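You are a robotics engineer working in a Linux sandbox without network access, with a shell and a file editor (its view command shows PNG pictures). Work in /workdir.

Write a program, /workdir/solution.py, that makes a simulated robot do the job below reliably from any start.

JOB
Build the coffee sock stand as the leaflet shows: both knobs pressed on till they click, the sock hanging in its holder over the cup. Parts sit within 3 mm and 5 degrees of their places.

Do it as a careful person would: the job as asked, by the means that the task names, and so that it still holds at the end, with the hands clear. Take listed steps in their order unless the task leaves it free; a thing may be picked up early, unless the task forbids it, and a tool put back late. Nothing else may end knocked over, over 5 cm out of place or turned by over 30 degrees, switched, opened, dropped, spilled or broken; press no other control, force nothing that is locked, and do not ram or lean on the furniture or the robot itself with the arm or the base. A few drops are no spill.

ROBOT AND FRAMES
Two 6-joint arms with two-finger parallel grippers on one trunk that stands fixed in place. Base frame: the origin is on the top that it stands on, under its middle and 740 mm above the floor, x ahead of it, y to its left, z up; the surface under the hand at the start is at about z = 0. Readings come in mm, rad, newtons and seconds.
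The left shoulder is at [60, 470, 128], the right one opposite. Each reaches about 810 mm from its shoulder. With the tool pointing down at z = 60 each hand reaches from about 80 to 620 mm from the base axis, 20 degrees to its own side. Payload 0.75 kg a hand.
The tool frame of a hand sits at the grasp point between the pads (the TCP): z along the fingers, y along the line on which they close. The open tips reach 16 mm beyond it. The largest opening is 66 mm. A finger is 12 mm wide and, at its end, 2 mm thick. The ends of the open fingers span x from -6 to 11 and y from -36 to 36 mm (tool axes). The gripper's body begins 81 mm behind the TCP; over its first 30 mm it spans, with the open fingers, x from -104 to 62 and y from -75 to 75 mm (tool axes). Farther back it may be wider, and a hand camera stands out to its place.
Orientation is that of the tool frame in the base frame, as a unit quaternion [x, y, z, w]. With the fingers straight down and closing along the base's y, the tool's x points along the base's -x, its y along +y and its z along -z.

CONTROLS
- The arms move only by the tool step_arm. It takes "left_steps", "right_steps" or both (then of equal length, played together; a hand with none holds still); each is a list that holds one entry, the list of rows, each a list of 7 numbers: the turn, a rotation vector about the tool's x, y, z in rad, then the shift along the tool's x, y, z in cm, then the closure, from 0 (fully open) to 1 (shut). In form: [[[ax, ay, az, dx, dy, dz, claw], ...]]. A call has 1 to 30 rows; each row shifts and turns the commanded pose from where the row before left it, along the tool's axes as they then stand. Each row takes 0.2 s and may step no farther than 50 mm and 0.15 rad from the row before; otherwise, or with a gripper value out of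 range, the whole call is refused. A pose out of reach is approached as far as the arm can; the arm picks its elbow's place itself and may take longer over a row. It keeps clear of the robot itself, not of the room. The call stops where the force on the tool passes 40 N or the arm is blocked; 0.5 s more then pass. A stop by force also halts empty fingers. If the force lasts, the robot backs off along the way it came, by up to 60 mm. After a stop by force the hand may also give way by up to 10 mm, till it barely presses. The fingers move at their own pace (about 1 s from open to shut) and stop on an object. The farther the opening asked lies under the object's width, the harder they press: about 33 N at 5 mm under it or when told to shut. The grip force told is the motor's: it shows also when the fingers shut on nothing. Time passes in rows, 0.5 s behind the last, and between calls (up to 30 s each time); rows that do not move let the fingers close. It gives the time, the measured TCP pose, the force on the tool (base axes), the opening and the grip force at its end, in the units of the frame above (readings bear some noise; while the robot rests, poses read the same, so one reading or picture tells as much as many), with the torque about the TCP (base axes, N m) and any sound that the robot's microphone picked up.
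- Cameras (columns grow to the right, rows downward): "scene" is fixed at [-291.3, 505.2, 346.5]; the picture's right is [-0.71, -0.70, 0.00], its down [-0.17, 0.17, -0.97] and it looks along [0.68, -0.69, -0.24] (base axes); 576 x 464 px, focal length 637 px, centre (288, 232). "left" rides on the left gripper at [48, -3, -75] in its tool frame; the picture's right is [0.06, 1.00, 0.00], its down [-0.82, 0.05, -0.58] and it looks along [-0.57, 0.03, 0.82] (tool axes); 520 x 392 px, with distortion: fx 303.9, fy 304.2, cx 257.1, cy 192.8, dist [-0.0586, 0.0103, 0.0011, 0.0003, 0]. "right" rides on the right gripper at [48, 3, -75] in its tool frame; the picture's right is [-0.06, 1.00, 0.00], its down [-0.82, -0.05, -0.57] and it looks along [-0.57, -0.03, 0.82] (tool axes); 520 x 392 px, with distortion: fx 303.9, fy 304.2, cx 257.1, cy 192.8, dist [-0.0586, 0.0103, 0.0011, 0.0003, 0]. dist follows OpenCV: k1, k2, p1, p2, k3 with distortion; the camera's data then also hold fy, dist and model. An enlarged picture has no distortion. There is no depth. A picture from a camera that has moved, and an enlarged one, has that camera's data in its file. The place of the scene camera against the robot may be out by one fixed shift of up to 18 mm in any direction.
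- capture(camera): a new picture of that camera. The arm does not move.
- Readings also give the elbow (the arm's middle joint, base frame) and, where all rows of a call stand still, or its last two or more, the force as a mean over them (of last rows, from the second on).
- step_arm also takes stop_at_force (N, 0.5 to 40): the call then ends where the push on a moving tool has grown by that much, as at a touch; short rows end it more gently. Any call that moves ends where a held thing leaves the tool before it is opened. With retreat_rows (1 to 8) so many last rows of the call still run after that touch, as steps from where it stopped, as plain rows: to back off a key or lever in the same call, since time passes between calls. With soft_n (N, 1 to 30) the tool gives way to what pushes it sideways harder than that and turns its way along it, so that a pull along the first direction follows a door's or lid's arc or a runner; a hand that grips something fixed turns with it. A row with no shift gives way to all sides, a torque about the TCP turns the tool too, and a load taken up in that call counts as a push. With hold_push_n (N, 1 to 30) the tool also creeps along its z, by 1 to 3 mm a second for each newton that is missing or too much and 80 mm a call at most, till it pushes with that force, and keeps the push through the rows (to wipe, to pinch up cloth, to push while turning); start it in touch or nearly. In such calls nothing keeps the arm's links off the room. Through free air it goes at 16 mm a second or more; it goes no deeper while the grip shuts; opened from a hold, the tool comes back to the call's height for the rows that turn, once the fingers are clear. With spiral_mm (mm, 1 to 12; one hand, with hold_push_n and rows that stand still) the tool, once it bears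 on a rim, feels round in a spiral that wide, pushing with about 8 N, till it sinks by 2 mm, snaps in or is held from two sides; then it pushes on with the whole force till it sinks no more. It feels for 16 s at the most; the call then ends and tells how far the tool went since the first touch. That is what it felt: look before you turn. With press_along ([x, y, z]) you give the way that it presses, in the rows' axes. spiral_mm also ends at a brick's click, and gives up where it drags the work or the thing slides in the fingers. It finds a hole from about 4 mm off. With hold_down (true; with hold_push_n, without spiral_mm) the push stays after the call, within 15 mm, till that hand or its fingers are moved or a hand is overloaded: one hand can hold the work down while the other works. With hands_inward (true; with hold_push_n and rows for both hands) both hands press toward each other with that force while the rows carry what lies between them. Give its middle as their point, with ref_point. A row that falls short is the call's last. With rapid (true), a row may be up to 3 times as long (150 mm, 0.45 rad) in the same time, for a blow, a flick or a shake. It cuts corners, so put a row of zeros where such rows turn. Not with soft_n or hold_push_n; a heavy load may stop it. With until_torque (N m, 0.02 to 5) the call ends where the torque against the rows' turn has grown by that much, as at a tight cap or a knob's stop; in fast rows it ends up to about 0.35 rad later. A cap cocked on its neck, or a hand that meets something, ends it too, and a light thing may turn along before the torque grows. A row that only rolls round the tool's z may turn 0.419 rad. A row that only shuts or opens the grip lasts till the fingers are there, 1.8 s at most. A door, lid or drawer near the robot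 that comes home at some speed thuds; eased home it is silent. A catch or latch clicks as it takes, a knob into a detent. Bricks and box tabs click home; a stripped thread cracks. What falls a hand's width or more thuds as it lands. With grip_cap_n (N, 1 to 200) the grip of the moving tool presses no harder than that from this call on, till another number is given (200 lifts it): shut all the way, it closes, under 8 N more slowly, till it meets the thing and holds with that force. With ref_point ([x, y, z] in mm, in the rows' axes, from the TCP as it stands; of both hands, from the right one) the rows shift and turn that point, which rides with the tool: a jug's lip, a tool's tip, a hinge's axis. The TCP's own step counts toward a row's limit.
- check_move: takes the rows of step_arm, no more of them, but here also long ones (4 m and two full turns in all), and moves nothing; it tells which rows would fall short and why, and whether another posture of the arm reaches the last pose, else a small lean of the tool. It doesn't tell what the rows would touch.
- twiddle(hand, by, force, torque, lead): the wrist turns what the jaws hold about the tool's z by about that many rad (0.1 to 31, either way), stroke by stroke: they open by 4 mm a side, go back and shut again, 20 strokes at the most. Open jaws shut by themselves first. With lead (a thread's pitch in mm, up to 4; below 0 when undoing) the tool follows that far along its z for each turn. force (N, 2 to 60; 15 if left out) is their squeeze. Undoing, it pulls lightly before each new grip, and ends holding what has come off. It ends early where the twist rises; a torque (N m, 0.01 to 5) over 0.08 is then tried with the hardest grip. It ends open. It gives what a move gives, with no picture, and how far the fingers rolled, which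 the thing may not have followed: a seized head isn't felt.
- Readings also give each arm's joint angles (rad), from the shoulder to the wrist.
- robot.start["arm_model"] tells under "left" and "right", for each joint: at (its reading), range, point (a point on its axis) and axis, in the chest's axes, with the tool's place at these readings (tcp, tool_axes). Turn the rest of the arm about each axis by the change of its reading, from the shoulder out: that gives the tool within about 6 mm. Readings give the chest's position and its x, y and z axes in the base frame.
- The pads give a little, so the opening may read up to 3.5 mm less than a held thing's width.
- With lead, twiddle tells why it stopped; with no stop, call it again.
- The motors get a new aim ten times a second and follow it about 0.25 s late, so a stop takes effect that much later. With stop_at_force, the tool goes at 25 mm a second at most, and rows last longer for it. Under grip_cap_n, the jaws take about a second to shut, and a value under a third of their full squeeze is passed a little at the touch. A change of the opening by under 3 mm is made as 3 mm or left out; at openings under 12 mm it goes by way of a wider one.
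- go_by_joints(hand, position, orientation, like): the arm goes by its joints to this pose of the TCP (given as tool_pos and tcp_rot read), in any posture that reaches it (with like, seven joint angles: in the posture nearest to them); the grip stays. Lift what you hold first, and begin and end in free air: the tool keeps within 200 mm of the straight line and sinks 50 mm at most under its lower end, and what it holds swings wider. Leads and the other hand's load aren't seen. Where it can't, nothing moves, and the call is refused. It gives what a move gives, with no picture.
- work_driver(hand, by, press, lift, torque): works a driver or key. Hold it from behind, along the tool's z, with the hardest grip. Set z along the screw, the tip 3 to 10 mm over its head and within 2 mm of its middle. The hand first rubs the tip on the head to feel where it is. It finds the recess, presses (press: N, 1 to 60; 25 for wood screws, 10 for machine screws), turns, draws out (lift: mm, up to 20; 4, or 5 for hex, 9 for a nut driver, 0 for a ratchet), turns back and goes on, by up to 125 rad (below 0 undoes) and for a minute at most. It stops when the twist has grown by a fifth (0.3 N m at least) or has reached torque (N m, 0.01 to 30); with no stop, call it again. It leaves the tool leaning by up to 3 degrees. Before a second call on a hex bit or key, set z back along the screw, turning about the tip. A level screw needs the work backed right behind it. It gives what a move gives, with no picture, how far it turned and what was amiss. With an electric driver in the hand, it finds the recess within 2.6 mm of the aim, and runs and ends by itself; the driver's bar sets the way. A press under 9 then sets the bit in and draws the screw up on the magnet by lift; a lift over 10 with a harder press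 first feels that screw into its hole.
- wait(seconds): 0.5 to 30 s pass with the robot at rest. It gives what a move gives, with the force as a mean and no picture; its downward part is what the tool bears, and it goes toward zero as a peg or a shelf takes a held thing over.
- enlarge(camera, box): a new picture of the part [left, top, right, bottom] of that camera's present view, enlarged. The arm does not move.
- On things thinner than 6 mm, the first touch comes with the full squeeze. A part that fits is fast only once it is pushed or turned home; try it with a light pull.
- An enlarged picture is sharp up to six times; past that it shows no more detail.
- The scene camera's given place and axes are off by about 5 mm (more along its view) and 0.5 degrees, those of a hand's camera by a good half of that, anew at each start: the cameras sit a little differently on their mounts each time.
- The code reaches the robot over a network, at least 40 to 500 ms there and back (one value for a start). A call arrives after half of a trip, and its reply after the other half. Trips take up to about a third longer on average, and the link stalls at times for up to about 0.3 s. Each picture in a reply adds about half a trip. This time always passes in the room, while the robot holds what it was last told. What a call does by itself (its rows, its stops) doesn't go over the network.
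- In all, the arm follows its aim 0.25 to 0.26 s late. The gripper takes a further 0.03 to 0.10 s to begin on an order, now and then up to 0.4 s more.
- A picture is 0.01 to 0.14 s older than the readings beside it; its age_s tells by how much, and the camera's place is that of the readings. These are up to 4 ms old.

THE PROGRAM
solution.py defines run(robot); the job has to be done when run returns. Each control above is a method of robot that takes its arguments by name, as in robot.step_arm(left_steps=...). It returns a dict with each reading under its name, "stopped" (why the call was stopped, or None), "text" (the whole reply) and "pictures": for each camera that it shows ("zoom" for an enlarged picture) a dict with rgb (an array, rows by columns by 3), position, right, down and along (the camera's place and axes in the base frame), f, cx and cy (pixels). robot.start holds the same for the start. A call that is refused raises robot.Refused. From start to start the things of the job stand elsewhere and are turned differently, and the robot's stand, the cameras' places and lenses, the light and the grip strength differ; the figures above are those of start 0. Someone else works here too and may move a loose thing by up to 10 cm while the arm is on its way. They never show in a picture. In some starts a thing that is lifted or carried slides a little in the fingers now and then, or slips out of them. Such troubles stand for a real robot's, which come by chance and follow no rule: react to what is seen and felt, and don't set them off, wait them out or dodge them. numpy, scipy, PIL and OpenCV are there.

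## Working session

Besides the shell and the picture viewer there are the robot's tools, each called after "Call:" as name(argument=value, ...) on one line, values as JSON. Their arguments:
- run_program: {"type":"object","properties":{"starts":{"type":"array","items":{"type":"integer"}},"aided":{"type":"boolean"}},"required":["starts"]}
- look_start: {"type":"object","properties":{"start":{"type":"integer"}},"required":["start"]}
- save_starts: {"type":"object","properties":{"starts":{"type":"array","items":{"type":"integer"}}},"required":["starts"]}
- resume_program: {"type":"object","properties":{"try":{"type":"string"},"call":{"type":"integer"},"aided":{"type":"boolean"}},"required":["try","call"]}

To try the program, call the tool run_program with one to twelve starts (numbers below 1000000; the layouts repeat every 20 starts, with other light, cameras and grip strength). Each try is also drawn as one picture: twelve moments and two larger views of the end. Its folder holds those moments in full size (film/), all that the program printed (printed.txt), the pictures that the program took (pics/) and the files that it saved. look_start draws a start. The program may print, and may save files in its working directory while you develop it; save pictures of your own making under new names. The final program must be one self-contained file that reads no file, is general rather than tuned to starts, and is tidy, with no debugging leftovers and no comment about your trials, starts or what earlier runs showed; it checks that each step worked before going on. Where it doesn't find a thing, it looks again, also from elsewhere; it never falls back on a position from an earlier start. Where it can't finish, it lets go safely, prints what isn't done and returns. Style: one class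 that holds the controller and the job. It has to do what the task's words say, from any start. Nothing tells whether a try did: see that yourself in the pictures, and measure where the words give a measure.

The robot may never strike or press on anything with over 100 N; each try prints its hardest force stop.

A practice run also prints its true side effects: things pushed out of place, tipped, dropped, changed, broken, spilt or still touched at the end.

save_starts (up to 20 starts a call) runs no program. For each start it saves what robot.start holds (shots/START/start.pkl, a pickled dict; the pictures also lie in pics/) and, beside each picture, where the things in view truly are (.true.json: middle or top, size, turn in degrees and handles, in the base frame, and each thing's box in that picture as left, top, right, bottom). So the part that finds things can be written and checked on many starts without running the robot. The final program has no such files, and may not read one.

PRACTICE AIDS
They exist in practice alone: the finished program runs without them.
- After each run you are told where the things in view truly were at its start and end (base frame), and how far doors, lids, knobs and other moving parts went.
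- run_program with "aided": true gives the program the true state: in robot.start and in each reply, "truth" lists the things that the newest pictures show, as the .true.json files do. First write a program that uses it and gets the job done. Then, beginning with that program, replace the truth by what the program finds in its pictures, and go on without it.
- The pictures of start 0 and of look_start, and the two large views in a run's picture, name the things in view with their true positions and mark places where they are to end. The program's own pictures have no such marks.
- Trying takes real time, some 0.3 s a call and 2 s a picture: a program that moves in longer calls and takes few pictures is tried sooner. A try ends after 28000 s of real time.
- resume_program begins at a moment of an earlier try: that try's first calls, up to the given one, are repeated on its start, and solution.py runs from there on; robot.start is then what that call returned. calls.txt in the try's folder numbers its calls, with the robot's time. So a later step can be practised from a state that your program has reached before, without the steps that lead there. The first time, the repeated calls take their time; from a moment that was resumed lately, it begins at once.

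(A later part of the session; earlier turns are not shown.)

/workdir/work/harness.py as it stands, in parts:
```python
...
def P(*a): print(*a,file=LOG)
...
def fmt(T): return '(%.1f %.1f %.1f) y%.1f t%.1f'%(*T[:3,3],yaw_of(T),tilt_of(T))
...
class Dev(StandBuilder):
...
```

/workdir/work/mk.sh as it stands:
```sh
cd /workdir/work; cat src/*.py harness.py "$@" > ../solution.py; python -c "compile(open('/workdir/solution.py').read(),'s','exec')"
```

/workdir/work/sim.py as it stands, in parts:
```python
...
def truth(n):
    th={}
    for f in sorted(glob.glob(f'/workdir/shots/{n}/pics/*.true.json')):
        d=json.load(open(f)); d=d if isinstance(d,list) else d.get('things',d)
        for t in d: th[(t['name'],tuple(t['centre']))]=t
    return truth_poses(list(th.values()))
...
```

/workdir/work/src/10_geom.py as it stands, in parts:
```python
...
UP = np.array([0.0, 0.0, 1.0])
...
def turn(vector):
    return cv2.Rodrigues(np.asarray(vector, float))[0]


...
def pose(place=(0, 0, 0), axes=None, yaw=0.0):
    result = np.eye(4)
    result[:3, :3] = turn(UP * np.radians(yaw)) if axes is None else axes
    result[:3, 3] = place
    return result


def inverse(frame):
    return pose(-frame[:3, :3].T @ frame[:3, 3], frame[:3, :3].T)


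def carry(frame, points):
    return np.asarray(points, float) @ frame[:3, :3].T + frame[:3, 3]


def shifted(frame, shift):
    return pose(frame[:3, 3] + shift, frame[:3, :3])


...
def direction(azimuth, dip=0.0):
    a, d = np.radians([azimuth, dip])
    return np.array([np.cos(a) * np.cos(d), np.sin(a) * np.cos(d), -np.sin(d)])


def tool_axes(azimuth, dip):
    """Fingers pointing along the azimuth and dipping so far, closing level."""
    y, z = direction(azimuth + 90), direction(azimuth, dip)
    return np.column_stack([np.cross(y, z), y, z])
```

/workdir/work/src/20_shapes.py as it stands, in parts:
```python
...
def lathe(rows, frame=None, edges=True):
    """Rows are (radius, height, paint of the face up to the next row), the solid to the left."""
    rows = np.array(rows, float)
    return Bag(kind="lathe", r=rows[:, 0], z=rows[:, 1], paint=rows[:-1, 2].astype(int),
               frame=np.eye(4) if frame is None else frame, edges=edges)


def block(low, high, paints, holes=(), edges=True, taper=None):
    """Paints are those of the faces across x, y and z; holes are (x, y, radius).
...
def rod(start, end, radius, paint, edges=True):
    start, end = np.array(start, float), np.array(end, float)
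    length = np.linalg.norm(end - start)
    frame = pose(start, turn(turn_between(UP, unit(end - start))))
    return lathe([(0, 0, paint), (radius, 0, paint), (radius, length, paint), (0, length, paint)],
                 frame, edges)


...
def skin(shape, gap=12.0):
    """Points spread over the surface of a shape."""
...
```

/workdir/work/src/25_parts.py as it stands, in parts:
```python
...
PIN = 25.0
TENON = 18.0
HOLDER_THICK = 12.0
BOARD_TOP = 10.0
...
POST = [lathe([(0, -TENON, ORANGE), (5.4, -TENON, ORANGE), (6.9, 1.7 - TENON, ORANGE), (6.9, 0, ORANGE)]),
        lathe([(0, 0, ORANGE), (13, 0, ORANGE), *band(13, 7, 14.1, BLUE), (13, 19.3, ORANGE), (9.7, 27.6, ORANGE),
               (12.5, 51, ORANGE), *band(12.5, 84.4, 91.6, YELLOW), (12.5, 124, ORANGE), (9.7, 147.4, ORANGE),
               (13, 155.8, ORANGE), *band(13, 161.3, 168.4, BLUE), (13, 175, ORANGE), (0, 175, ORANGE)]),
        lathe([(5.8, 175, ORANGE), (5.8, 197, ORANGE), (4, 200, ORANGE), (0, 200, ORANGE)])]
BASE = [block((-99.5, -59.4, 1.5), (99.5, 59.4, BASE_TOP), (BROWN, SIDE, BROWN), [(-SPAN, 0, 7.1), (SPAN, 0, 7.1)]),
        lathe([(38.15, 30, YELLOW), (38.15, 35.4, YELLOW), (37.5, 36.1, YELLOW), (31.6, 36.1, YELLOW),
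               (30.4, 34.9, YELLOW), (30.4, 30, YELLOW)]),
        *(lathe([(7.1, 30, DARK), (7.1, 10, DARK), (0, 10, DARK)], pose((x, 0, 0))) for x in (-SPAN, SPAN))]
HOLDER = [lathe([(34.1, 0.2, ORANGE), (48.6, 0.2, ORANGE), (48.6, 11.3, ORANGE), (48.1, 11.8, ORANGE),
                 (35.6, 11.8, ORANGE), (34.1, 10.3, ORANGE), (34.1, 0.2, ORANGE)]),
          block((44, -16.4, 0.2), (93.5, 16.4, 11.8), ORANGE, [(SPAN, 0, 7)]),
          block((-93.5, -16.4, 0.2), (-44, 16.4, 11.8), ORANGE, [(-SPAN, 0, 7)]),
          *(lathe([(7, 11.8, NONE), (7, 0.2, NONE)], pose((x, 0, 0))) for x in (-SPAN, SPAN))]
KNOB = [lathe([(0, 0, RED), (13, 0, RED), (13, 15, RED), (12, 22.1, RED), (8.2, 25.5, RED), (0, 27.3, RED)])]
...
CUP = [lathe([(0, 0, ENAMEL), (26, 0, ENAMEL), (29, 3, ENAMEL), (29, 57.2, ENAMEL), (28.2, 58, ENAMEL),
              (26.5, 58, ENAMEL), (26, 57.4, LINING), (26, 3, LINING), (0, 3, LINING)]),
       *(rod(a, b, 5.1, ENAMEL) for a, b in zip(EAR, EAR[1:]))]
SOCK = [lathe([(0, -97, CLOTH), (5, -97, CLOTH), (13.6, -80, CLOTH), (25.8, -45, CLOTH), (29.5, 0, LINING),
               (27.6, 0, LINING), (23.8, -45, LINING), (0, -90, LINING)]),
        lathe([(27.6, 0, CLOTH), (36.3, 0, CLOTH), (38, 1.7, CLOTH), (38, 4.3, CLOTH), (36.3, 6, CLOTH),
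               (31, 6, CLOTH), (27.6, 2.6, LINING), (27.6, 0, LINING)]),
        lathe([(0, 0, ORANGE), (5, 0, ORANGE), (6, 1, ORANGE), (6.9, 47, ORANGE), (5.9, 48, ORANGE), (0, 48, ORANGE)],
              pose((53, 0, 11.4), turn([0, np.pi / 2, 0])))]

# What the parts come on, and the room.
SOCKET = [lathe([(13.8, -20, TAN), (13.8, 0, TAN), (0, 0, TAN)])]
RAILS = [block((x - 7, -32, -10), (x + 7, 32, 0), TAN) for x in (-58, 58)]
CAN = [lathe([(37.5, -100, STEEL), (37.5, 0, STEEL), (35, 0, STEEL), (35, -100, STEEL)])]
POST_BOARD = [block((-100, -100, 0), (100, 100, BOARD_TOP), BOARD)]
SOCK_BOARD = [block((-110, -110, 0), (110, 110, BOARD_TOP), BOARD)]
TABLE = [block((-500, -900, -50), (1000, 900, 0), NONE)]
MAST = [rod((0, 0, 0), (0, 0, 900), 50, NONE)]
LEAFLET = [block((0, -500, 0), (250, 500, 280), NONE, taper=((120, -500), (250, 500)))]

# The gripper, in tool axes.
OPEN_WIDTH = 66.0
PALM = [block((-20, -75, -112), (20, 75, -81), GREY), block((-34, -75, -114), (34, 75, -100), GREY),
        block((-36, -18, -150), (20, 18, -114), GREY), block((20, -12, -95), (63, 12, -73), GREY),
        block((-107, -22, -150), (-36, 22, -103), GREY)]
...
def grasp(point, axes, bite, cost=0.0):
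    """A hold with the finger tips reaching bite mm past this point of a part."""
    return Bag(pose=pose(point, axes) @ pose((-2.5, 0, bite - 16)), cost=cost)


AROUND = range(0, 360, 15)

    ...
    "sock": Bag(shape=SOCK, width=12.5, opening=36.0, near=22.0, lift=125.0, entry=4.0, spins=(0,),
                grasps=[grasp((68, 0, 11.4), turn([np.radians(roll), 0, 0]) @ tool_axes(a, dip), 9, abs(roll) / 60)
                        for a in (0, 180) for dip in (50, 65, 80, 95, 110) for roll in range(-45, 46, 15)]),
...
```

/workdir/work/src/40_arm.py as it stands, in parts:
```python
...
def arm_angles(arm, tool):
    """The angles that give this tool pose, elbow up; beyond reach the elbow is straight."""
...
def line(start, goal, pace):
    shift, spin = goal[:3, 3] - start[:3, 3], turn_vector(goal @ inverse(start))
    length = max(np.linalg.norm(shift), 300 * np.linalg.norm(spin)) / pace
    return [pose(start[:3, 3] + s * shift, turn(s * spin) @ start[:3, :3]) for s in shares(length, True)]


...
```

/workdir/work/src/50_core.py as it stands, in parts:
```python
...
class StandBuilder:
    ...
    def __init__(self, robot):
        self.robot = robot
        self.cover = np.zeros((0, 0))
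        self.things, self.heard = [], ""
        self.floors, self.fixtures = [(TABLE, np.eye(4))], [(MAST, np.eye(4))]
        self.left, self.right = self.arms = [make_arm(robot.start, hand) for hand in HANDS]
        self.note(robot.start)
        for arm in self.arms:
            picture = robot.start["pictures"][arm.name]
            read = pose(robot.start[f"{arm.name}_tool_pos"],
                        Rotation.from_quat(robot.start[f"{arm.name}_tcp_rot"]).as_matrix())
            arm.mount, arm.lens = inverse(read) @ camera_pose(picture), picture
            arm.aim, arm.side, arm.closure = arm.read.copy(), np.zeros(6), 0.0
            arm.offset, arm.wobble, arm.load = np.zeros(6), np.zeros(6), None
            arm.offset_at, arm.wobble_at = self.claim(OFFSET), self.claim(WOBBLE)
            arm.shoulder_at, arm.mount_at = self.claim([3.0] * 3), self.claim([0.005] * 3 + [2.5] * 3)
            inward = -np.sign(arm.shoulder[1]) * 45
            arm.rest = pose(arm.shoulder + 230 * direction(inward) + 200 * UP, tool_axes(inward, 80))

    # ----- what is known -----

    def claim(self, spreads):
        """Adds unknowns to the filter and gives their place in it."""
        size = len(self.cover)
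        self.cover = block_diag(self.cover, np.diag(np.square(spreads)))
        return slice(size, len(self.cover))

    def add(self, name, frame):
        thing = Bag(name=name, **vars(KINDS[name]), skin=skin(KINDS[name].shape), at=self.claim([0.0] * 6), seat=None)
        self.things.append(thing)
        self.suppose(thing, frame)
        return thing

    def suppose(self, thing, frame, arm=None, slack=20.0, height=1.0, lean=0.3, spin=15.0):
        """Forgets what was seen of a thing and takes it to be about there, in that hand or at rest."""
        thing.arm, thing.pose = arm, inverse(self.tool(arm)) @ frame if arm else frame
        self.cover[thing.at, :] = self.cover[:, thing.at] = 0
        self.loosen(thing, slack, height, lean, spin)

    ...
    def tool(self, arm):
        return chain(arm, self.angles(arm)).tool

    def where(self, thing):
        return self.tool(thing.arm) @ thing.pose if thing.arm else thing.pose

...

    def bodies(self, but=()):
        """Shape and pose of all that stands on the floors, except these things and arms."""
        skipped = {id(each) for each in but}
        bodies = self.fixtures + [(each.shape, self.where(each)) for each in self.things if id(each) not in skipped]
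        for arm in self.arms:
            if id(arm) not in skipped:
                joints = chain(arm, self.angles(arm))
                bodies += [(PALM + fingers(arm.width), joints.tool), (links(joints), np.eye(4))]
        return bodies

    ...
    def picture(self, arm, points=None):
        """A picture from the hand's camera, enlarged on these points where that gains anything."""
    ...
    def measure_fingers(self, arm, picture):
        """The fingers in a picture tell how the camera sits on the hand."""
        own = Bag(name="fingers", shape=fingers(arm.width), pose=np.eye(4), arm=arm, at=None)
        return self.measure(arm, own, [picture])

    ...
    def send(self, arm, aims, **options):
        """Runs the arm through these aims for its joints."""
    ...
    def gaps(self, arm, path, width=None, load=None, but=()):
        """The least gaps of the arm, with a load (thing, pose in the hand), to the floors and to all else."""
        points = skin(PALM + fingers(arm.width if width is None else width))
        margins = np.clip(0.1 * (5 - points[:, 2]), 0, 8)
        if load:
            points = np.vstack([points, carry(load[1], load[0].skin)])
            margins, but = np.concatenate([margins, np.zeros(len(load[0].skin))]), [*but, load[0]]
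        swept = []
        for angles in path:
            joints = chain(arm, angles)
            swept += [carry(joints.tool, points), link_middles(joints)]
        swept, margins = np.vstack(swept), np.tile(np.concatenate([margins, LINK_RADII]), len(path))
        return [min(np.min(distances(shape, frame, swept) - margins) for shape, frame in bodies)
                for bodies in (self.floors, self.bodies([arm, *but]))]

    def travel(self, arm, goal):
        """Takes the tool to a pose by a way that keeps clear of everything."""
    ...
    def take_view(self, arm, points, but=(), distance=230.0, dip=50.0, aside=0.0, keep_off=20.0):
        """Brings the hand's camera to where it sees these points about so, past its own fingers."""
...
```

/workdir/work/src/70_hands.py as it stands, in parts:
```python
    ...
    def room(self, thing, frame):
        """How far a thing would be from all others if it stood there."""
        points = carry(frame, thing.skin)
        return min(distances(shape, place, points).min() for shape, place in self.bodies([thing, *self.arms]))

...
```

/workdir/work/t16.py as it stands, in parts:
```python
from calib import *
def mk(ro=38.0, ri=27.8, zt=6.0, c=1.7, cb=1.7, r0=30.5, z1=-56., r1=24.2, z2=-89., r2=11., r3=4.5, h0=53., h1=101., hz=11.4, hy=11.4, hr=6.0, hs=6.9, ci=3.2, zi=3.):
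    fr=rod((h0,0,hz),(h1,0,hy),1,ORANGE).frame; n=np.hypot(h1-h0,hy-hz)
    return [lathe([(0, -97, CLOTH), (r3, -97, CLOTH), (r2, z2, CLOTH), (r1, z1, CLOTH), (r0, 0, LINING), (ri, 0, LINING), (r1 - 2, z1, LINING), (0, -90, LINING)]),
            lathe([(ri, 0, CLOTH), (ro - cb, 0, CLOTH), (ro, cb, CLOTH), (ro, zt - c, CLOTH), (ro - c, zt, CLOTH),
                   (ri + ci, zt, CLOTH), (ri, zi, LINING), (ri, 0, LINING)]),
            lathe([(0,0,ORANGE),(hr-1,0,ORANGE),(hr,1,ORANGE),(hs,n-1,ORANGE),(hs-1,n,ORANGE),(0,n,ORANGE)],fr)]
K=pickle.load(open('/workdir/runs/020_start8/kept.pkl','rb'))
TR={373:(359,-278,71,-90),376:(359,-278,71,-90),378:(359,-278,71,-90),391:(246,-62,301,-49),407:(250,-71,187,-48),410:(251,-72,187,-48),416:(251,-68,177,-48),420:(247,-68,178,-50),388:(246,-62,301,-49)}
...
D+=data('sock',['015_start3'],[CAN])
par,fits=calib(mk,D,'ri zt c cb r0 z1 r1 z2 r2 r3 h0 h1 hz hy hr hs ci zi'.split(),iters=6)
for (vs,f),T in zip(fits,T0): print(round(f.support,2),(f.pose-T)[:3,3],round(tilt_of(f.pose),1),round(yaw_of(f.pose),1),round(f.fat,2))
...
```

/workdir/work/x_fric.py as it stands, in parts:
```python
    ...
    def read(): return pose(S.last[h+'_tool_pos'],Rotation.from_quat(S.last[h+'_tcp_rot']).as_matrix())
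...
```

View /workdir/start0/pics/000_scene.png

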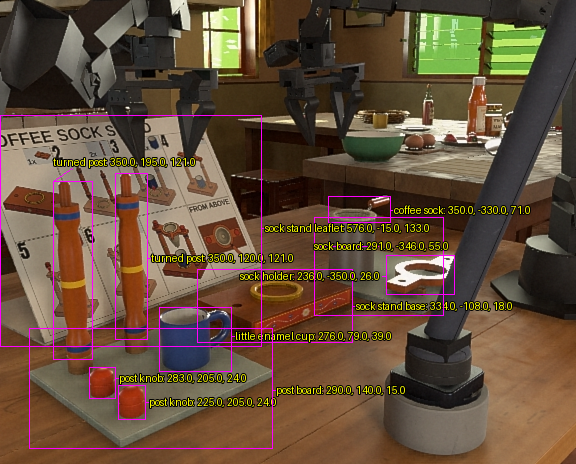

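```bash
cd /workdir/work; sed -i 's/def mk(ro=38.0, ri=27.8, zt=6.0, c=1.7, cb=1.7, r0=30.5, z1=-56., r1=24.2, z2=-89., r2=11., r3=4.5, h0=53., h1=101., hz=11.4, hy=11.4, hr=6.0, hs=6.9, ci=3.2, zi=3.)/def mk(ro=39.6, ri=28.9, zt=6.0, c=1.7, cb=1.7, r0=31, z1=-56., r1=24.6, z2=-89., r2=11., r3=4.5, h0=55., h1=105., hz=12., hy=12., hr=6.8, hs=7.0, ci=3.2, zi=3.)/' t16.py; time python t16.py; cat /workdir/shots/8/pics/000_scene.true.json | head -c 3500
```

```text
n 18 sup 0.750 res 0.198 fat -0.00 
n 18 sup 0.758 res 0.136 fat -0.04 ri=28.93 zt=3.42 c=1.46 cb=-0.23 r0=28.92 z1=-54.61 r1=24.87 z2=-90.30 r2=11.16 r3=5.29 h0=55.38 h1=105.25 hz=9.69 hy=9.16 hr=6.89 hs=6.98 ci=2.57 zi=-0.01
   sd {'z1': 0.57, 'r1': 0.19, 'z2': 0.27, 'r3': 0.21}
0.75 [-0.66  0.21  0.81] 1.0 -90.1 0.1
0.7 [-0.03  0.09  2.33] 1.7 -90.3 -0.23
0.68 [-0.8   1.32  0.8 ] 0.7 -90.3 -0.23
0.86 [-2.74  4.99 -1.04] 0.7 -48.9 0.05
0.84 [ 0.74 -0.83  0.26] 1.0 -49.0 0.03
0.67 [-0.9   1.83  2.74] 1.3 -48.9 -0.2
0.7 [-1.39  2.27  2.44] 1.5 -48.2 -0.19
0.69 [-0.3   0.1   4.74] 2.4 -48.3 -0.14
0.66 [-0.18  1.73  3.15] 0.6 -51.4 -0.21
{"time_s": 0.0, "things": [{"name": "sock stand base", "centre": [278.0, -46.0, 18.0], "size": [200.0, 120.0, 36.0], "yaw": 58.0, "tilt": 0, "foot_top_z": [0.0, 36.0], "box": [288, 220, 351, 313]}, {"name": "turned post", "centre": [350.0, 245.0, 121.0], "size": [27.0, 27.0, 218.0], "yaw": -90.0, "tilt": 0, "foot_top_z": [12.0, 230.0], "box": [260, 100, 275, 156]}, {"name": "turned post", "centre": [350.0, 170.0, 121.0], "size": [27.0, 27.0, 218.0], "yaw": -90.0, "tilt": 0, "foot_top_z": [12.0, 230.0], "box": [281, 127, 295, 179]}, {"name": "sock holder", "centre": [244.0, -289.0, 26.0], "size": [188.0, 96.0, 12.0], "yaw": -90.0, "tilt": 0, "foot_top_z": [20.0, 32.0], "box": [342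, 323, 410, 393]}, {"name": "coffee sock", "centre": [359.0, -278.0, 71.0], "size": [143.0, 76.0, 116.0], "yaw": -90.0, "tilt": 0, "foot_top_z": [13.0, 129.0], "box": [413, 285, 454, 348]}, {"name": "little enamel cup", "centre": [262.0, 168.0, 39.0], "size": [95.0, 58.0, 58.0], "yaw": 105.0, "tilt": 0, "foot_top_z": [10.0, 68.0], "handles": [[252.0, 207.0, 43.0]], "box": [240, 178, 276, 214]}, {"name": "post knob", "centre": [225.0, 255.0, 24.0], "size": [26.0, 26.0, 27.0], "yaw": -90.0, "tilt": 0, "foot_top_z": [10.0, 37.0], "box": [216, 170, 228, 184]}, {"name": "post knob", "centre": [283.0, 255.0, 24.0], "size": [26.0, 26.0, 27.0], "yaw": -90.0, "tilt": 0, "foot_top_z": [10.0, 37.0], "box": [237, 157, 248, 171]}, {"name": "post board", "centre": [290.0, 190.0, 15.0], "size": [200.0, 200.0, 30.0], "yaw": -90.0, "tilt": 0, "foot_top_z": [0.0, 30.0], "box": [202, 136, 322, 243]}, {"name": "sock board", "centre": [299.0, -289.0, 55.0], "size": [220.0, 220.0, 110.0], "yaw": -90.0, "tilt": 0, "foot_top_z": [0.0, 110.0], "box": [323, 295, 471, 395]}, {"name": "sock stand leaflet", "centre": [630.0, -11.0, 133.0], "size": [420.0, 193.0, 265.0], "yaw": -91.0, "tilt": 0, "foot_top_z": [0.0, 265.0], "box": [343, 27, 553, 265]}]}
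real	0m8.983s
user	0m8.838s
sys	0m0.243s
```

```bash
cd /workdir/work; python - <<'E'
s=open('t16.py').read()
a=s.index('def mk'); b=s.index("K=pickle")
s=s[:a]+'''def mk(ro=39.6, ri=28.9, zb=1.5, zt=6.0, c=1.5, cb=0.8, r0=29.5, z1=-54., r1=24.8, z2=-89., r2=11., r3=5., h0=55., h1=105., hz=12., hr=7.0, ci=2.6, zi=2.5):
    fr=rod((h0,0,hz),(h1,0,hz),1,ORANGE).frame; n=h1-h0
    return [lathe([(0, -97, CLOTH), (r3, -97, CLOTH), (r2, z2, CLOTH), (r1, z1, CLOTH), (r0, zb, LINING), (ri-0.5, zb, LINING), (r1 - 2, z1, LINING), (0, -90, LINING)]),
            lathe([(ri, zb, CLOTH), (ro - cb, zb, CLOTH), (ro, zb+cb, CLOTH), (ro, zt - c, CLOTH), (ro - c, zt, CLOTH),
                   (ri + ci, zt, CLOTH), (ri, zi, LINING), (ri, zb, LINING)]),
            lathe([(0,0,ORANGE),(hr-1,0,ORANGE),(hr,1,ORANGE),(hr,n-1,ORANGE),(hr-1,n,ORANGE),(0,n,ORANGE)],fr)]
'''+s[b:]
s=s.replace("'ri zt c cb r0 z1 r1 z2 r2 r3 h0 h1 hz hy hr hs ci zi'","'ro ri zb zt c r0 z1 r1 z2 r2 r3 h0 ci zi'")
open('t16.py','w').write(s)
E
python t16.py
```

```text
n 18 sup 0.724 res 0.252 fat -0.10 
n 18 sup 0.747 res 0.166 fat -0.03 ro=39.88 ri=28.97 zb=1.87 zt=5.24 c=1.38 r0=28.94 z1=-52.26 r1=25.04 z2=-88.62 r2=11.22 r3=3.93 h0=55.45 ci=1.65 zi=1.89
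   sd {'z1': 0.62, 'r1': 0.21, 'z2': 0.34, 'r2': 0.17, 'r3': 0.26}
0.66 [-0.51  0.29 -1.65] 0.6 -90.0 0.08
0.52 [ 0.46  1.38 -1.81] 0.4 -90.0 0.01
0.66 [-0.7   1.53 -1.71] 0.4 -90.1 -0.24
0.87 [-2.25  4.79 -2.86] 0.9 -49.1 -0.01
0.83 [ 0.07  0.97 -1.17] 1.1 -49.0 0.01
0.68 [-1.02  2.34  0.86] 1.3 -49.1 -0.27
0.72 [-1.49  2.87  0.6 ] 1.5 -49.0 -0.28
0.69 [-0.44  0.69  2.86] 2.0 -48.4 -0.17
0.69 [-0.3   2.21  1.25] 0.3 -51.0 -0.26
```

View /workdir/work/g.png

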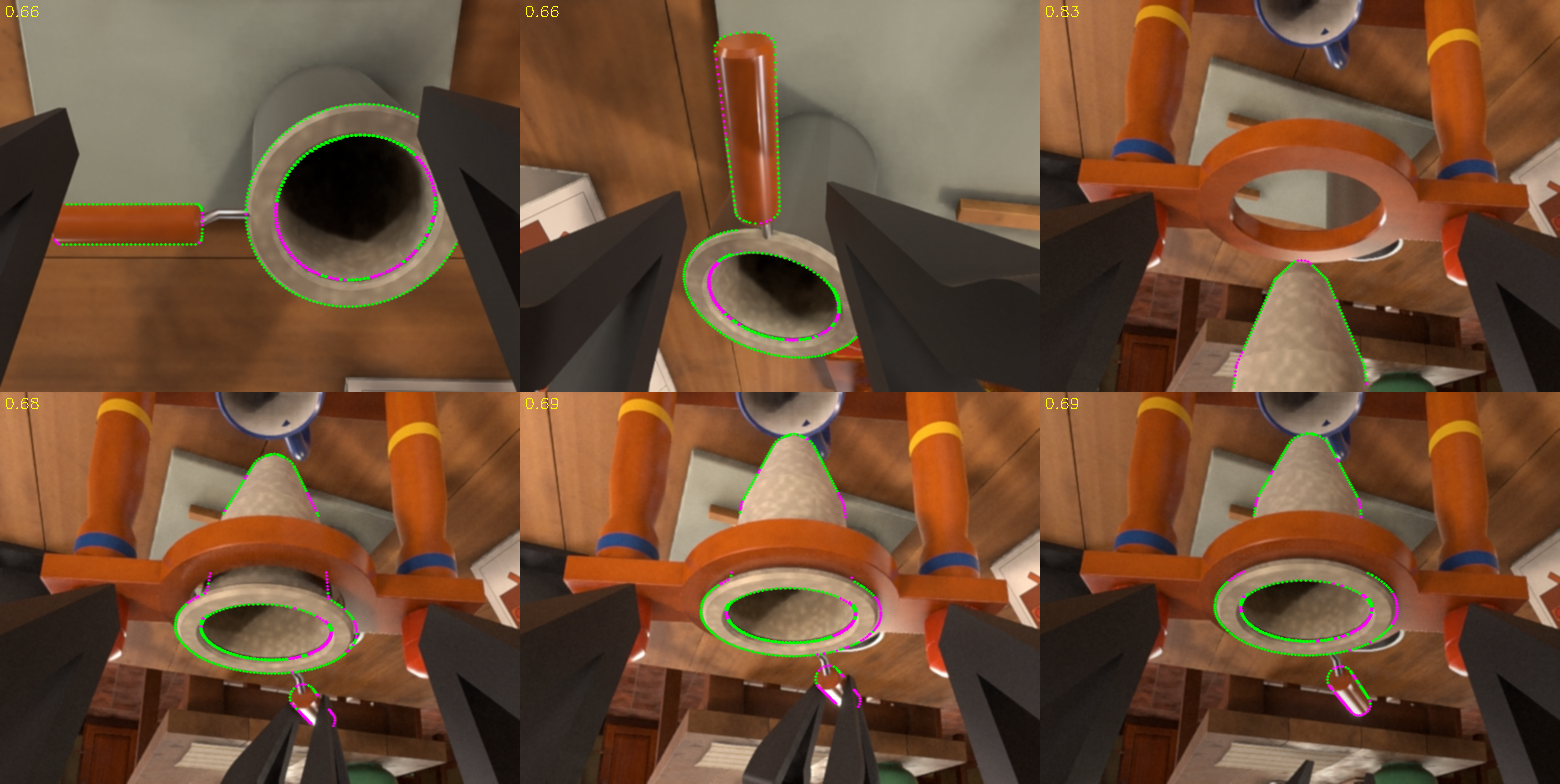

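```bash
cd /workdir/work; python - <<'E'
s=open('src/25_parts.py').read()
a=s.index('SOCK = ['); b=s.index('# What the parts come on')
s=s[:a]+'''SOCK = [lathe([(0, -97, CLOTH), (4.6, -97, CLOTH), (11.2, -89.5, CLOTH), (24.9, -53.6, CLOTH), (28.9, 0.7, LINING),
               (28.4, 0.7, LINING), (22.9, -53.6, LINING), (0, -90, LINING)]),
        lathe([(28.9, 0.7, CLOTH), (39.3, 0.7, CLOTH), (39.7, 1.1, CLOTH), (39.7, 2.8, CLOTH), (38.3, 4.2, CLOTH),
               (31.2, 4.2, CLOTH), (28.9, 0.8, LINING), (28.9, 0.7, LINING)]),
        lathe([(0, 0, ORANGE), (5.9, 0, ORANGE), (6.9, 1, ORANGE), (7, 48.7, ORANGE), (6, 49.7, ORANGE), (0, 49.7, ORANGE)],
              pose((55.4, 0, 10.7), turn([0, np.pi / 2, 0])))]

'''+s[b:]
s=s.replace("grasp((68, 0, 11.4)","grasp((69, 0, 11.2)")
open('src/25_parts.py','w').write(s)
E
ls /workdir/runs/006_start4 /workdir/runs/006_start4/pics /workdir/runs/016_start1 /workdir/runs/016_start1/pics | head -150; python - <<'E'
import sys; sys.path.insert(0,'/workdir/work')
import os; os.chdir('/workdir/work')
from sim import *
for n in range(20):
    T=truth(n); pb=T['pboard']; sb=T['sboard']
    print(n,'pb',fmt(pb)[:-5],'sb',fmt(sb)[:-5],'base',fmt(T['base'])[:-5],'cup',carry(inverse(pb),T['cup'][:3,3])[:2],'kn',*[carry(inverse(pb),k[:3,3])[:2] for k in T['knobs']])
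E
```

```text
/workdir/runs/006_start4:
b1.png
b1z0.png
b2.png
b2z0.png
b3.png
b3z0.png
b4.png
b4z0.png
c1.png
c1z0.png
c2.png
c2z0.png
calls.txt
film
film.png
h1.png
h1z0.png
h2.png
h2z0.png
k1.png
k1z0.png
log.pkl
p1.png
p1z0.png
p2.png
p2z0.png
p3.png
p3z0.png
pics
printed.txt
s1.png
s1z0.png
s2.png
s2z0.png
s3.png
s3z0.png
scene.png
solution.py

/workdir/runs/006_start4/pics:
000_left.json
000_left.png
000_right.json
000_right.png
000_scene.json
000_scene.png
006_scene.json
006_scene.png
008_right.json
008_right.png
009_zoom.json
009_zoom.png
011_right.json
011_right.png
013_zoom.json
013_zoom.png
015_right.json
015_right.png
016_zoom.json
016_zoom.png
019_right.json
019_right.png
020_zoom.json
020_zoom.png
022_right.json
022_right.png
023_zoom.json
023_zoom.png
026_right.json
026_right.png
027_zoom.json
027_zoom.png
029_right.json
029_right.png
030_zoom.json
030_zoom.png
033_right.json
033_right.png
034_zoom.json
034_zoom.png
037_left.json
037_left.png
038_zoom.json
038_zoom.png
041_left.json
041_left.png
042_zoom.json
042_zoom.png
044_left.json
044_left.png
045_zoom.json
045_zoom.png
049_left.json
049_left.png
050_zoom.json
050_zoom.png
052_left.json
052_left.png
053_zoom.json
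053_zoom.png
056_left.json
056_left.png
057_zoom.json
057_zoom.png
060_left.json
060_left.png
061_zoom.json
061_zoom.png

/workdir/runs/016_start1:
calls.txt
film
film.png
leaf.png
pics
printed.txt
solution.py

/workdir/runs/016_start1/pics:
000_left.json
000_left.png
000_right.json
000_right.png
000_scene.json
000_scene.png
001_zoom.json
001_zoom.png
0 pb (290.0 140.0 0.0) y-90.0 sb (291.0 -346.0 0.0) y-86.0 base (334.0 -108.0 0.0) y-91.0 cup [ 42.6 -12.4] kn [-65. -65.] [-65.  -7.]
1 pb (238.0 184.0 0.0) y-90.0 sb (253.0 -282.0 0.0) y-79.0 base (222.0 -8.0 0.0) y-174.0 cup [ 24.5 -45. ] kn [-65. -65.] [-65.  -7.]
2 pb (340.0 240.0 0.0) y-90.0 sb (359.0 -238.0 0.0) y-85.0 base (320.0 -5.0 0.0) y-10.0 cup [ 36.  -20.8] kn [-65. -65.] [-65.  -7.]
3 pb (341.0 186.0 0.0) y-95.0 sb (350.0 -300.0 0.0) y-90.0 base (370.0 -61.0 0.0) y157.0 cup [ 56.1 -48. ] kn [-64.5 -65.9] [-22.4 -31.1]
4 pb (290.0 190.0 0.0) y-90.0 sb (297.0 -301.0 0.0) y-85.0 base (270.0 -47.0 0.0) y-89.0 cup [ 49.  -27.9] kn [-65. -65.] [-35.  -7.]
5 pb (340.0 190.0 0.0) y-90.0 sb (352.0 -301.0 0.0) y-89.0 base (339.0 -23.0 0.0) y-171.0 cup [ 25.5 -45. ] kn [-65. -65.] [-51. -12.]
6 pb (298.0 183.0 0.0) y-90.0 sb (310.0 -301.0 0.0) y-87.0 base (277.0 -52.0 0.0) y-38.0 cup [ 25.5 -45. ] kn [-47. -66.] [-6. 15.]
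7 pb (340.0 190.0 0.0) y-90.0 sb (350.0 -300.0 0.0) y-90.0 base (351.0 -73.0 0.0) y21.0 cup [ 34.4 -62.3] kn [-65. -65.] [-13.  17.]
8 pb (290.0 190.0 0.0) y-90.0 sb (299.0 -289.0 0.0) y-90.0 base (278.0 -46.0 0.0) y58.0 cup [ 39.9 -23.2] kn [-65. -65.] [-65.  -7.]
9 pb (340.0 190.0 0.0) y-90.0 sb (360.0 -303.0 0.0) y-80.0 base (315.0 -45.0 0.0) y137.0 cup [ 25.5 -45. ] kn [46. 14.] [-60. -35.]
10 pb (290.0 240.0 0.0) y-90.0 sb (276.0 -286.0 0.0) y-87.0 base (273.0 -11.0 0.0) y-29.0 cup [ 25.5 -45. ] kn [-37. -55.] [-65.  -7.]
11 pb (294.0 126.0 0.0) y-89.0 sb (285.0 -352.0 0.0) y-90.0 base (269.0 -121.0 0.0) y12.0 cup [ 44.2 -18.4] kn [-65.2 -65.9] [-36.8  12.6]
12 pb (340.0 190.0 0.0) y-90.0 sb (367.0 -310.0 0.0) y-77.0 base (310.0 -87.0 0.0) y-180.0 cup [ 25.5 -45. ] kn [-41. -56.] [69. 33.]
13 pb (232.0 278.0 0.0) y-91.0 sb (238.0 -209.0 0.0) y-80.0 base (290.0 69.0 0.0) y162.0 cup [ 25.3 -45.2] kn [-33.7 -15.6] [13.8 14.2]
14 pb (291.0 131.0 0.0) y-94.0 sb (307.0 -344.0 0.0) y-91.0 base (337.0 -99.0 0.0) y142.0 cup [ 3.3 -6.2] kn [-64.6 -65.7] [-64.6  -7.5]
15 pb (340.0 240.0 0.0) y-90.0 sb (372.0 -260.0 0.0) y-70.0 base (312.0 39.0 0.0) y173.0 cup [ -0.8 -54.1] kn [-65. -65.] [-65.  -7.]
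16 pb (340.0 190.0 0.0) y-90.0 sb (350.0 -300.0 0.0) y-90.0 base (290.0 -53.0 0.0) y51.0 cup [ 25.5 -45. ] kn [-65. -65.] [13. 15.]
17 pb (342.0 184.0 0.0) y-98.0 sb (341.0 -295.0 0.0) y-95.0 base (355.0 -28.0 0.0) y-167.0 cup [ 64.8 -37.8] kn [-64.5 -65.6] [-64.5  -8.1]
18 pb (240.0 240.0 0.0) y-90.0 sb (256.0 -255.0 0.0) y-83.0 base (219.0 1.0 0.0) y-99.0 cup [ 25.5 -45. ] kn [-57. -38.] [37. 15.]
19 pb (297.0 229.0 0.0) y-90.0 sb (297.0 -262.0 0.0) y-69.0 base (308.0 -14.0 0.0) y4.0 cup [29.5 -5. ] kn [-66. -65.] [-66.  -7.]
```

```bash
cd /workdir/work; cp -r src src_020; python - <<'E'
import re
s=open('src/25_parts.py').read()
a=s.index('# What the parts come on'); b=s.index('# The gripper, in tool axes.')
s=s[:a]+'''# What the parts come on, and the room.
SOCKET_PLACES = [(-55, 60, 30), (20, 60, 30)]
RAILS_PLACE, CAN_PLACE = (0, -55, 20), (-45, 60, 110)
SOCKETS = [lathe([(13.8, -20, TAN), (13.8, 0, TAN), (0, 0, TAN)], pose(place)) for place in SOCKET_PLACES]
RAILS = [block(np.add(RAILS_PLACE, (x - 7, -32, -10)), np.add(RAILS_PLACE, (x + 7, 32, 0)), TAN) for x in (-58, 58)]
CAN = [lathe([(37.5, -100, STEEL), (37.5, 0, STEEL), (35, 0, STEEL), (35, -100, STEEL)], pose(CAN_PLACE))]
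POST_BOARD = [block((-100, -100, 0), (100, 100, BOARD_TOP), BOARD)]
SOCK_BOARD = [block((-110, -110, 0), (110, 110, BOARD_TOP), BOARD)]
TABLE = [block((-500, -900, -50), (1000, 900, 0), NONE)]
UNSEEN = [block((-500, -900, -50), (1000, 900, 50), NONE), block((120, -440, 0), (1000, 400, 235), NONE)]
MAST = [rod((0, 0, 0), (0, 0, 900), 50, NONE)]
LEAFLET = [block((0, -500, 0), (250, 500, 280), NONE, taper=((120, -500), (250, 500)))]

'''+s[b:]
a=s.index('AROUND = range')
s=s[:a]+'''def rest(height, mark, yaws, tipped=(0, 0, 0), play=1.0):
    """A way to rest on a floor, give or take play mm; mark is a point that shows the thing's own paint."""
    return Bag(pose=pose(height * UP, turn(np.radians(tipped))), mark=mark, yaws=yaws, play=play)


AROUND = range(0, 360, 15)
HALF_ROUND = range(0, 180, 12)

# paint: the one to search for; width: the opening on the part; opening: the one to go for it;
# near: how far short of its hold the finger tips are still clear of it; lift: how far it has to rise
# to come free; entry: how far over its place it has to be lined up; spins: the turns after which
# it looks the same.
KINDS = {
    "post board": Bag(shape=POST_BOARD, paint=BOARD, rests=[rest(0, (0, 0, 10), range(0, 90, 10))],
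                      fittings=SOCKETS),
    "sock board": Bag(shape=SOCK_BOARD, paint=BOARD, rests=[rest(0, (0, 0, 10), range(0, 90, 10))],
                      fittings=RAILS + CAN),
    "base": Bag(shape=BASE, paint=YELLOW, rests=[rest(0, (34, 0, 36), HALF_ROUND)],
                width=7.5, opening=28.0, near=14.0, lift=5.0, entry=0.0, spins=(0, 180),
                grasps=[grasp(34.3 * direction(a) + 33 * UP, tool_axes(a + side, 90), 2.5)
                        for a in AROUND for side in (-90, 90)]),
    "post": Bag(shape=POST, paint=YELLOW, rests=[rest(20, (0, 0, 88), [0])],
                width=26.0, opening=50.0, near=22.0, lift=43.0, entry=TENON, spins=AROUND,
                grasps=[grasp(165 * UP, tool_axes(a, dip), 9, abs(dip - 55) / 30)
                        for a in AROUND for dip in (70, 55, 40, 25)]),
    "cup": Bag(shape=CUP, paint=ENAMEL, rests=[rest(0, (0, 0, 45), AROUND)],
               width=3.0, opening=20.0, near=20.0, lift=35.0, entry=6.0, spins=(0,),
               grasps=[grasp(27.5 * direction(a) + 52 * UP, tool_axes(a + side, dip), 8)
                       for a in range(30, 331, 10) for side in (-90, 90) for dip in (48, 55, 70, 90)]),
    "holder": Bag(shape=HOLDER, paint=ORANGE, rests=[rest(7, (55, 0, 12), HALF_ROUND, play=4)],
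                  width=14.5, opening=34.0, near=22.0, lift=30.0, entry=PIN, spins=(0, 180),
                  grasps=[grasp(41.4 * direction(a + half) + 6 * UP, tool_axes(a + side, dip), bite, (7 - bite) / 2)
                          for a in (38, 55, 72, 90, 108, 125, 142) for half in (0, 180) for side in (-90, 90)
                          for dip in (105, 90, 75, 60, 45) for bite in (7, 2)]),
    "knob": Bag(shape=KNOB, paint=RED, rests=[rest(0, (0, 0, 18), [0])],
                width=26.0, opening=44.0, near=25.0, lift=30.0, entry=PIN - HOLDER_THICK, spins=AROUND,
                grasps=[grasp(10 * UP, tool_axes(a, dip), 4, abs(dip - 60) / 40)
                        for a in AROUND for dip in (90, 75, 60, 45)]),
    "sock": Bag(shape=SOCK, paint=ORANGE, rests=[rest(100, (80, 0, 14), AROUND, play=2)],
                width=12.5, opening=36.0, near=22.0, lift=125.0, entry=4.0, spins=(0,),
                grasps=[grasp((69, 0, 11.2), turn([np.radians(roll), 0, 0]) @ tool_axes(a, dip), 9, abs(roll) / 60)
                        for a in (0, 180) for dip in (50, 65, 80, 95, 110) for roll in range(-45, 46, 15)]),
}


'''
open('src/25_parts.py','w').write(s)

s=open('src/50_core.py').read()
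s=s.replace('''        self.things, self.heard = [], ""
        self.floors, self.fixtures = [(TABLE, np.eye(4))], [(MAST, np.eye(4))]
''','''        self.things, self.heard = [], ""
        self.ground, self.fixtures = UNSEEN, [(MAST, np.eye(4))]
''')
s=s.replace('''            arm.rest = pose(arm.shoulder + 230 * direction(inward) + 200 * UP, tool_axes(inward, 80))
''','''            arm.rest = pose(arm.shoulder + 230 * direction(inward) + 200 * UP, tool_axes(inward, 80))
        self.base, self.cup, self.holder, self.sock = map(self.add, ("base", "cup", "holder", "sock"))
        self.posts, self.knobs = ([self.add(name), self.add(name)] for name in ("post", "knob"))
        self.boards = [self.add("post board"), self.add("sock board")]
''')
a=s.index('    def add(self'); b=s.index('    def suppose(')
s=s[:a]+'''    def add(self, name):
        thing = Bag(name=name, **vars(KINDS[name]), skin=skin(KINDS[name].shape), at=self.claim([0.0] * 6),
                    pose=np.eye(4), found=False, arm=None, seat=None)
        thing.obstacle = [] if "board" in name else thing.shape
        self.things.append(thing)
        return thing

'''+s[b:]
s=s.replace('''    def bodies(self, but=()):''','''    def floors(self):
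        return [(self.ground, np.eye(4)), *((board.shape, board.pose) for board in self.boards if board.found)]

    def bodies(self, but=()):''')
s=s.replace('''        bodies = self.fixtures + [(each.shape, self.where(each)) for each in self.things if id(each) not in skipped]
''','''        bodies = self.fixtures + [(each.obstacle, self.where(each)) for each in self.things
                                  if each.found and id(each) not in skipped]
''')
s=s.replace("for bodies in (self.floors, self.bodies","for bodies in (self.floors(), self.bodies")
open('src/50_core.py','w').write(s)
E
cat > x_sur.py <<'E'
def run(robot):
    s=Dev(robot); D=[]
    try:
        for a in s.arms: s.measure_fingers(a,s.robot.start['pictures'][a.name])
        for a in s.arms:
            s.send(a,[arm_angles(a,x) for x in line(s.tool(a),shifted(s.tool(a),UP*40-direction(np.degrees(a.read[0]))*50),15)])
            s.travel(a,a.rest)
        for a,ys in ((s.left,(-20,190)),(s.right,(-40,-290))):
            for y in ys:
                s.take_view(a,pose((300,y,0))[:3,3]+np.array([(i,j,0) for i in np.linspace(-150,150,7) for j in np.linspace(-150,150,7)]),[],400,65)
                p=s.picture(a); D.append(dict(pic=p,arm=a.name,read={b.name:b.read for b in s.arms},width={b.name:b.width for b in s.arms},mount=a.mount,cam=s.tool(a)@a.mount,truth=s.robot.truth))
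                cv2.imwrite('v%d.png'%len(D),p['rgb'][:,:,::-1])
            s.travel(a,a.rest)
    except Exception: P(traceback.format_exc()); print(traceback.format_exc()[-400:])
    pickle.dump(dict(start=robot.start,D=D),open('sur.pkl','wb'))
E
sh mk.sh x_sur.py
```

```text
(no output)
```

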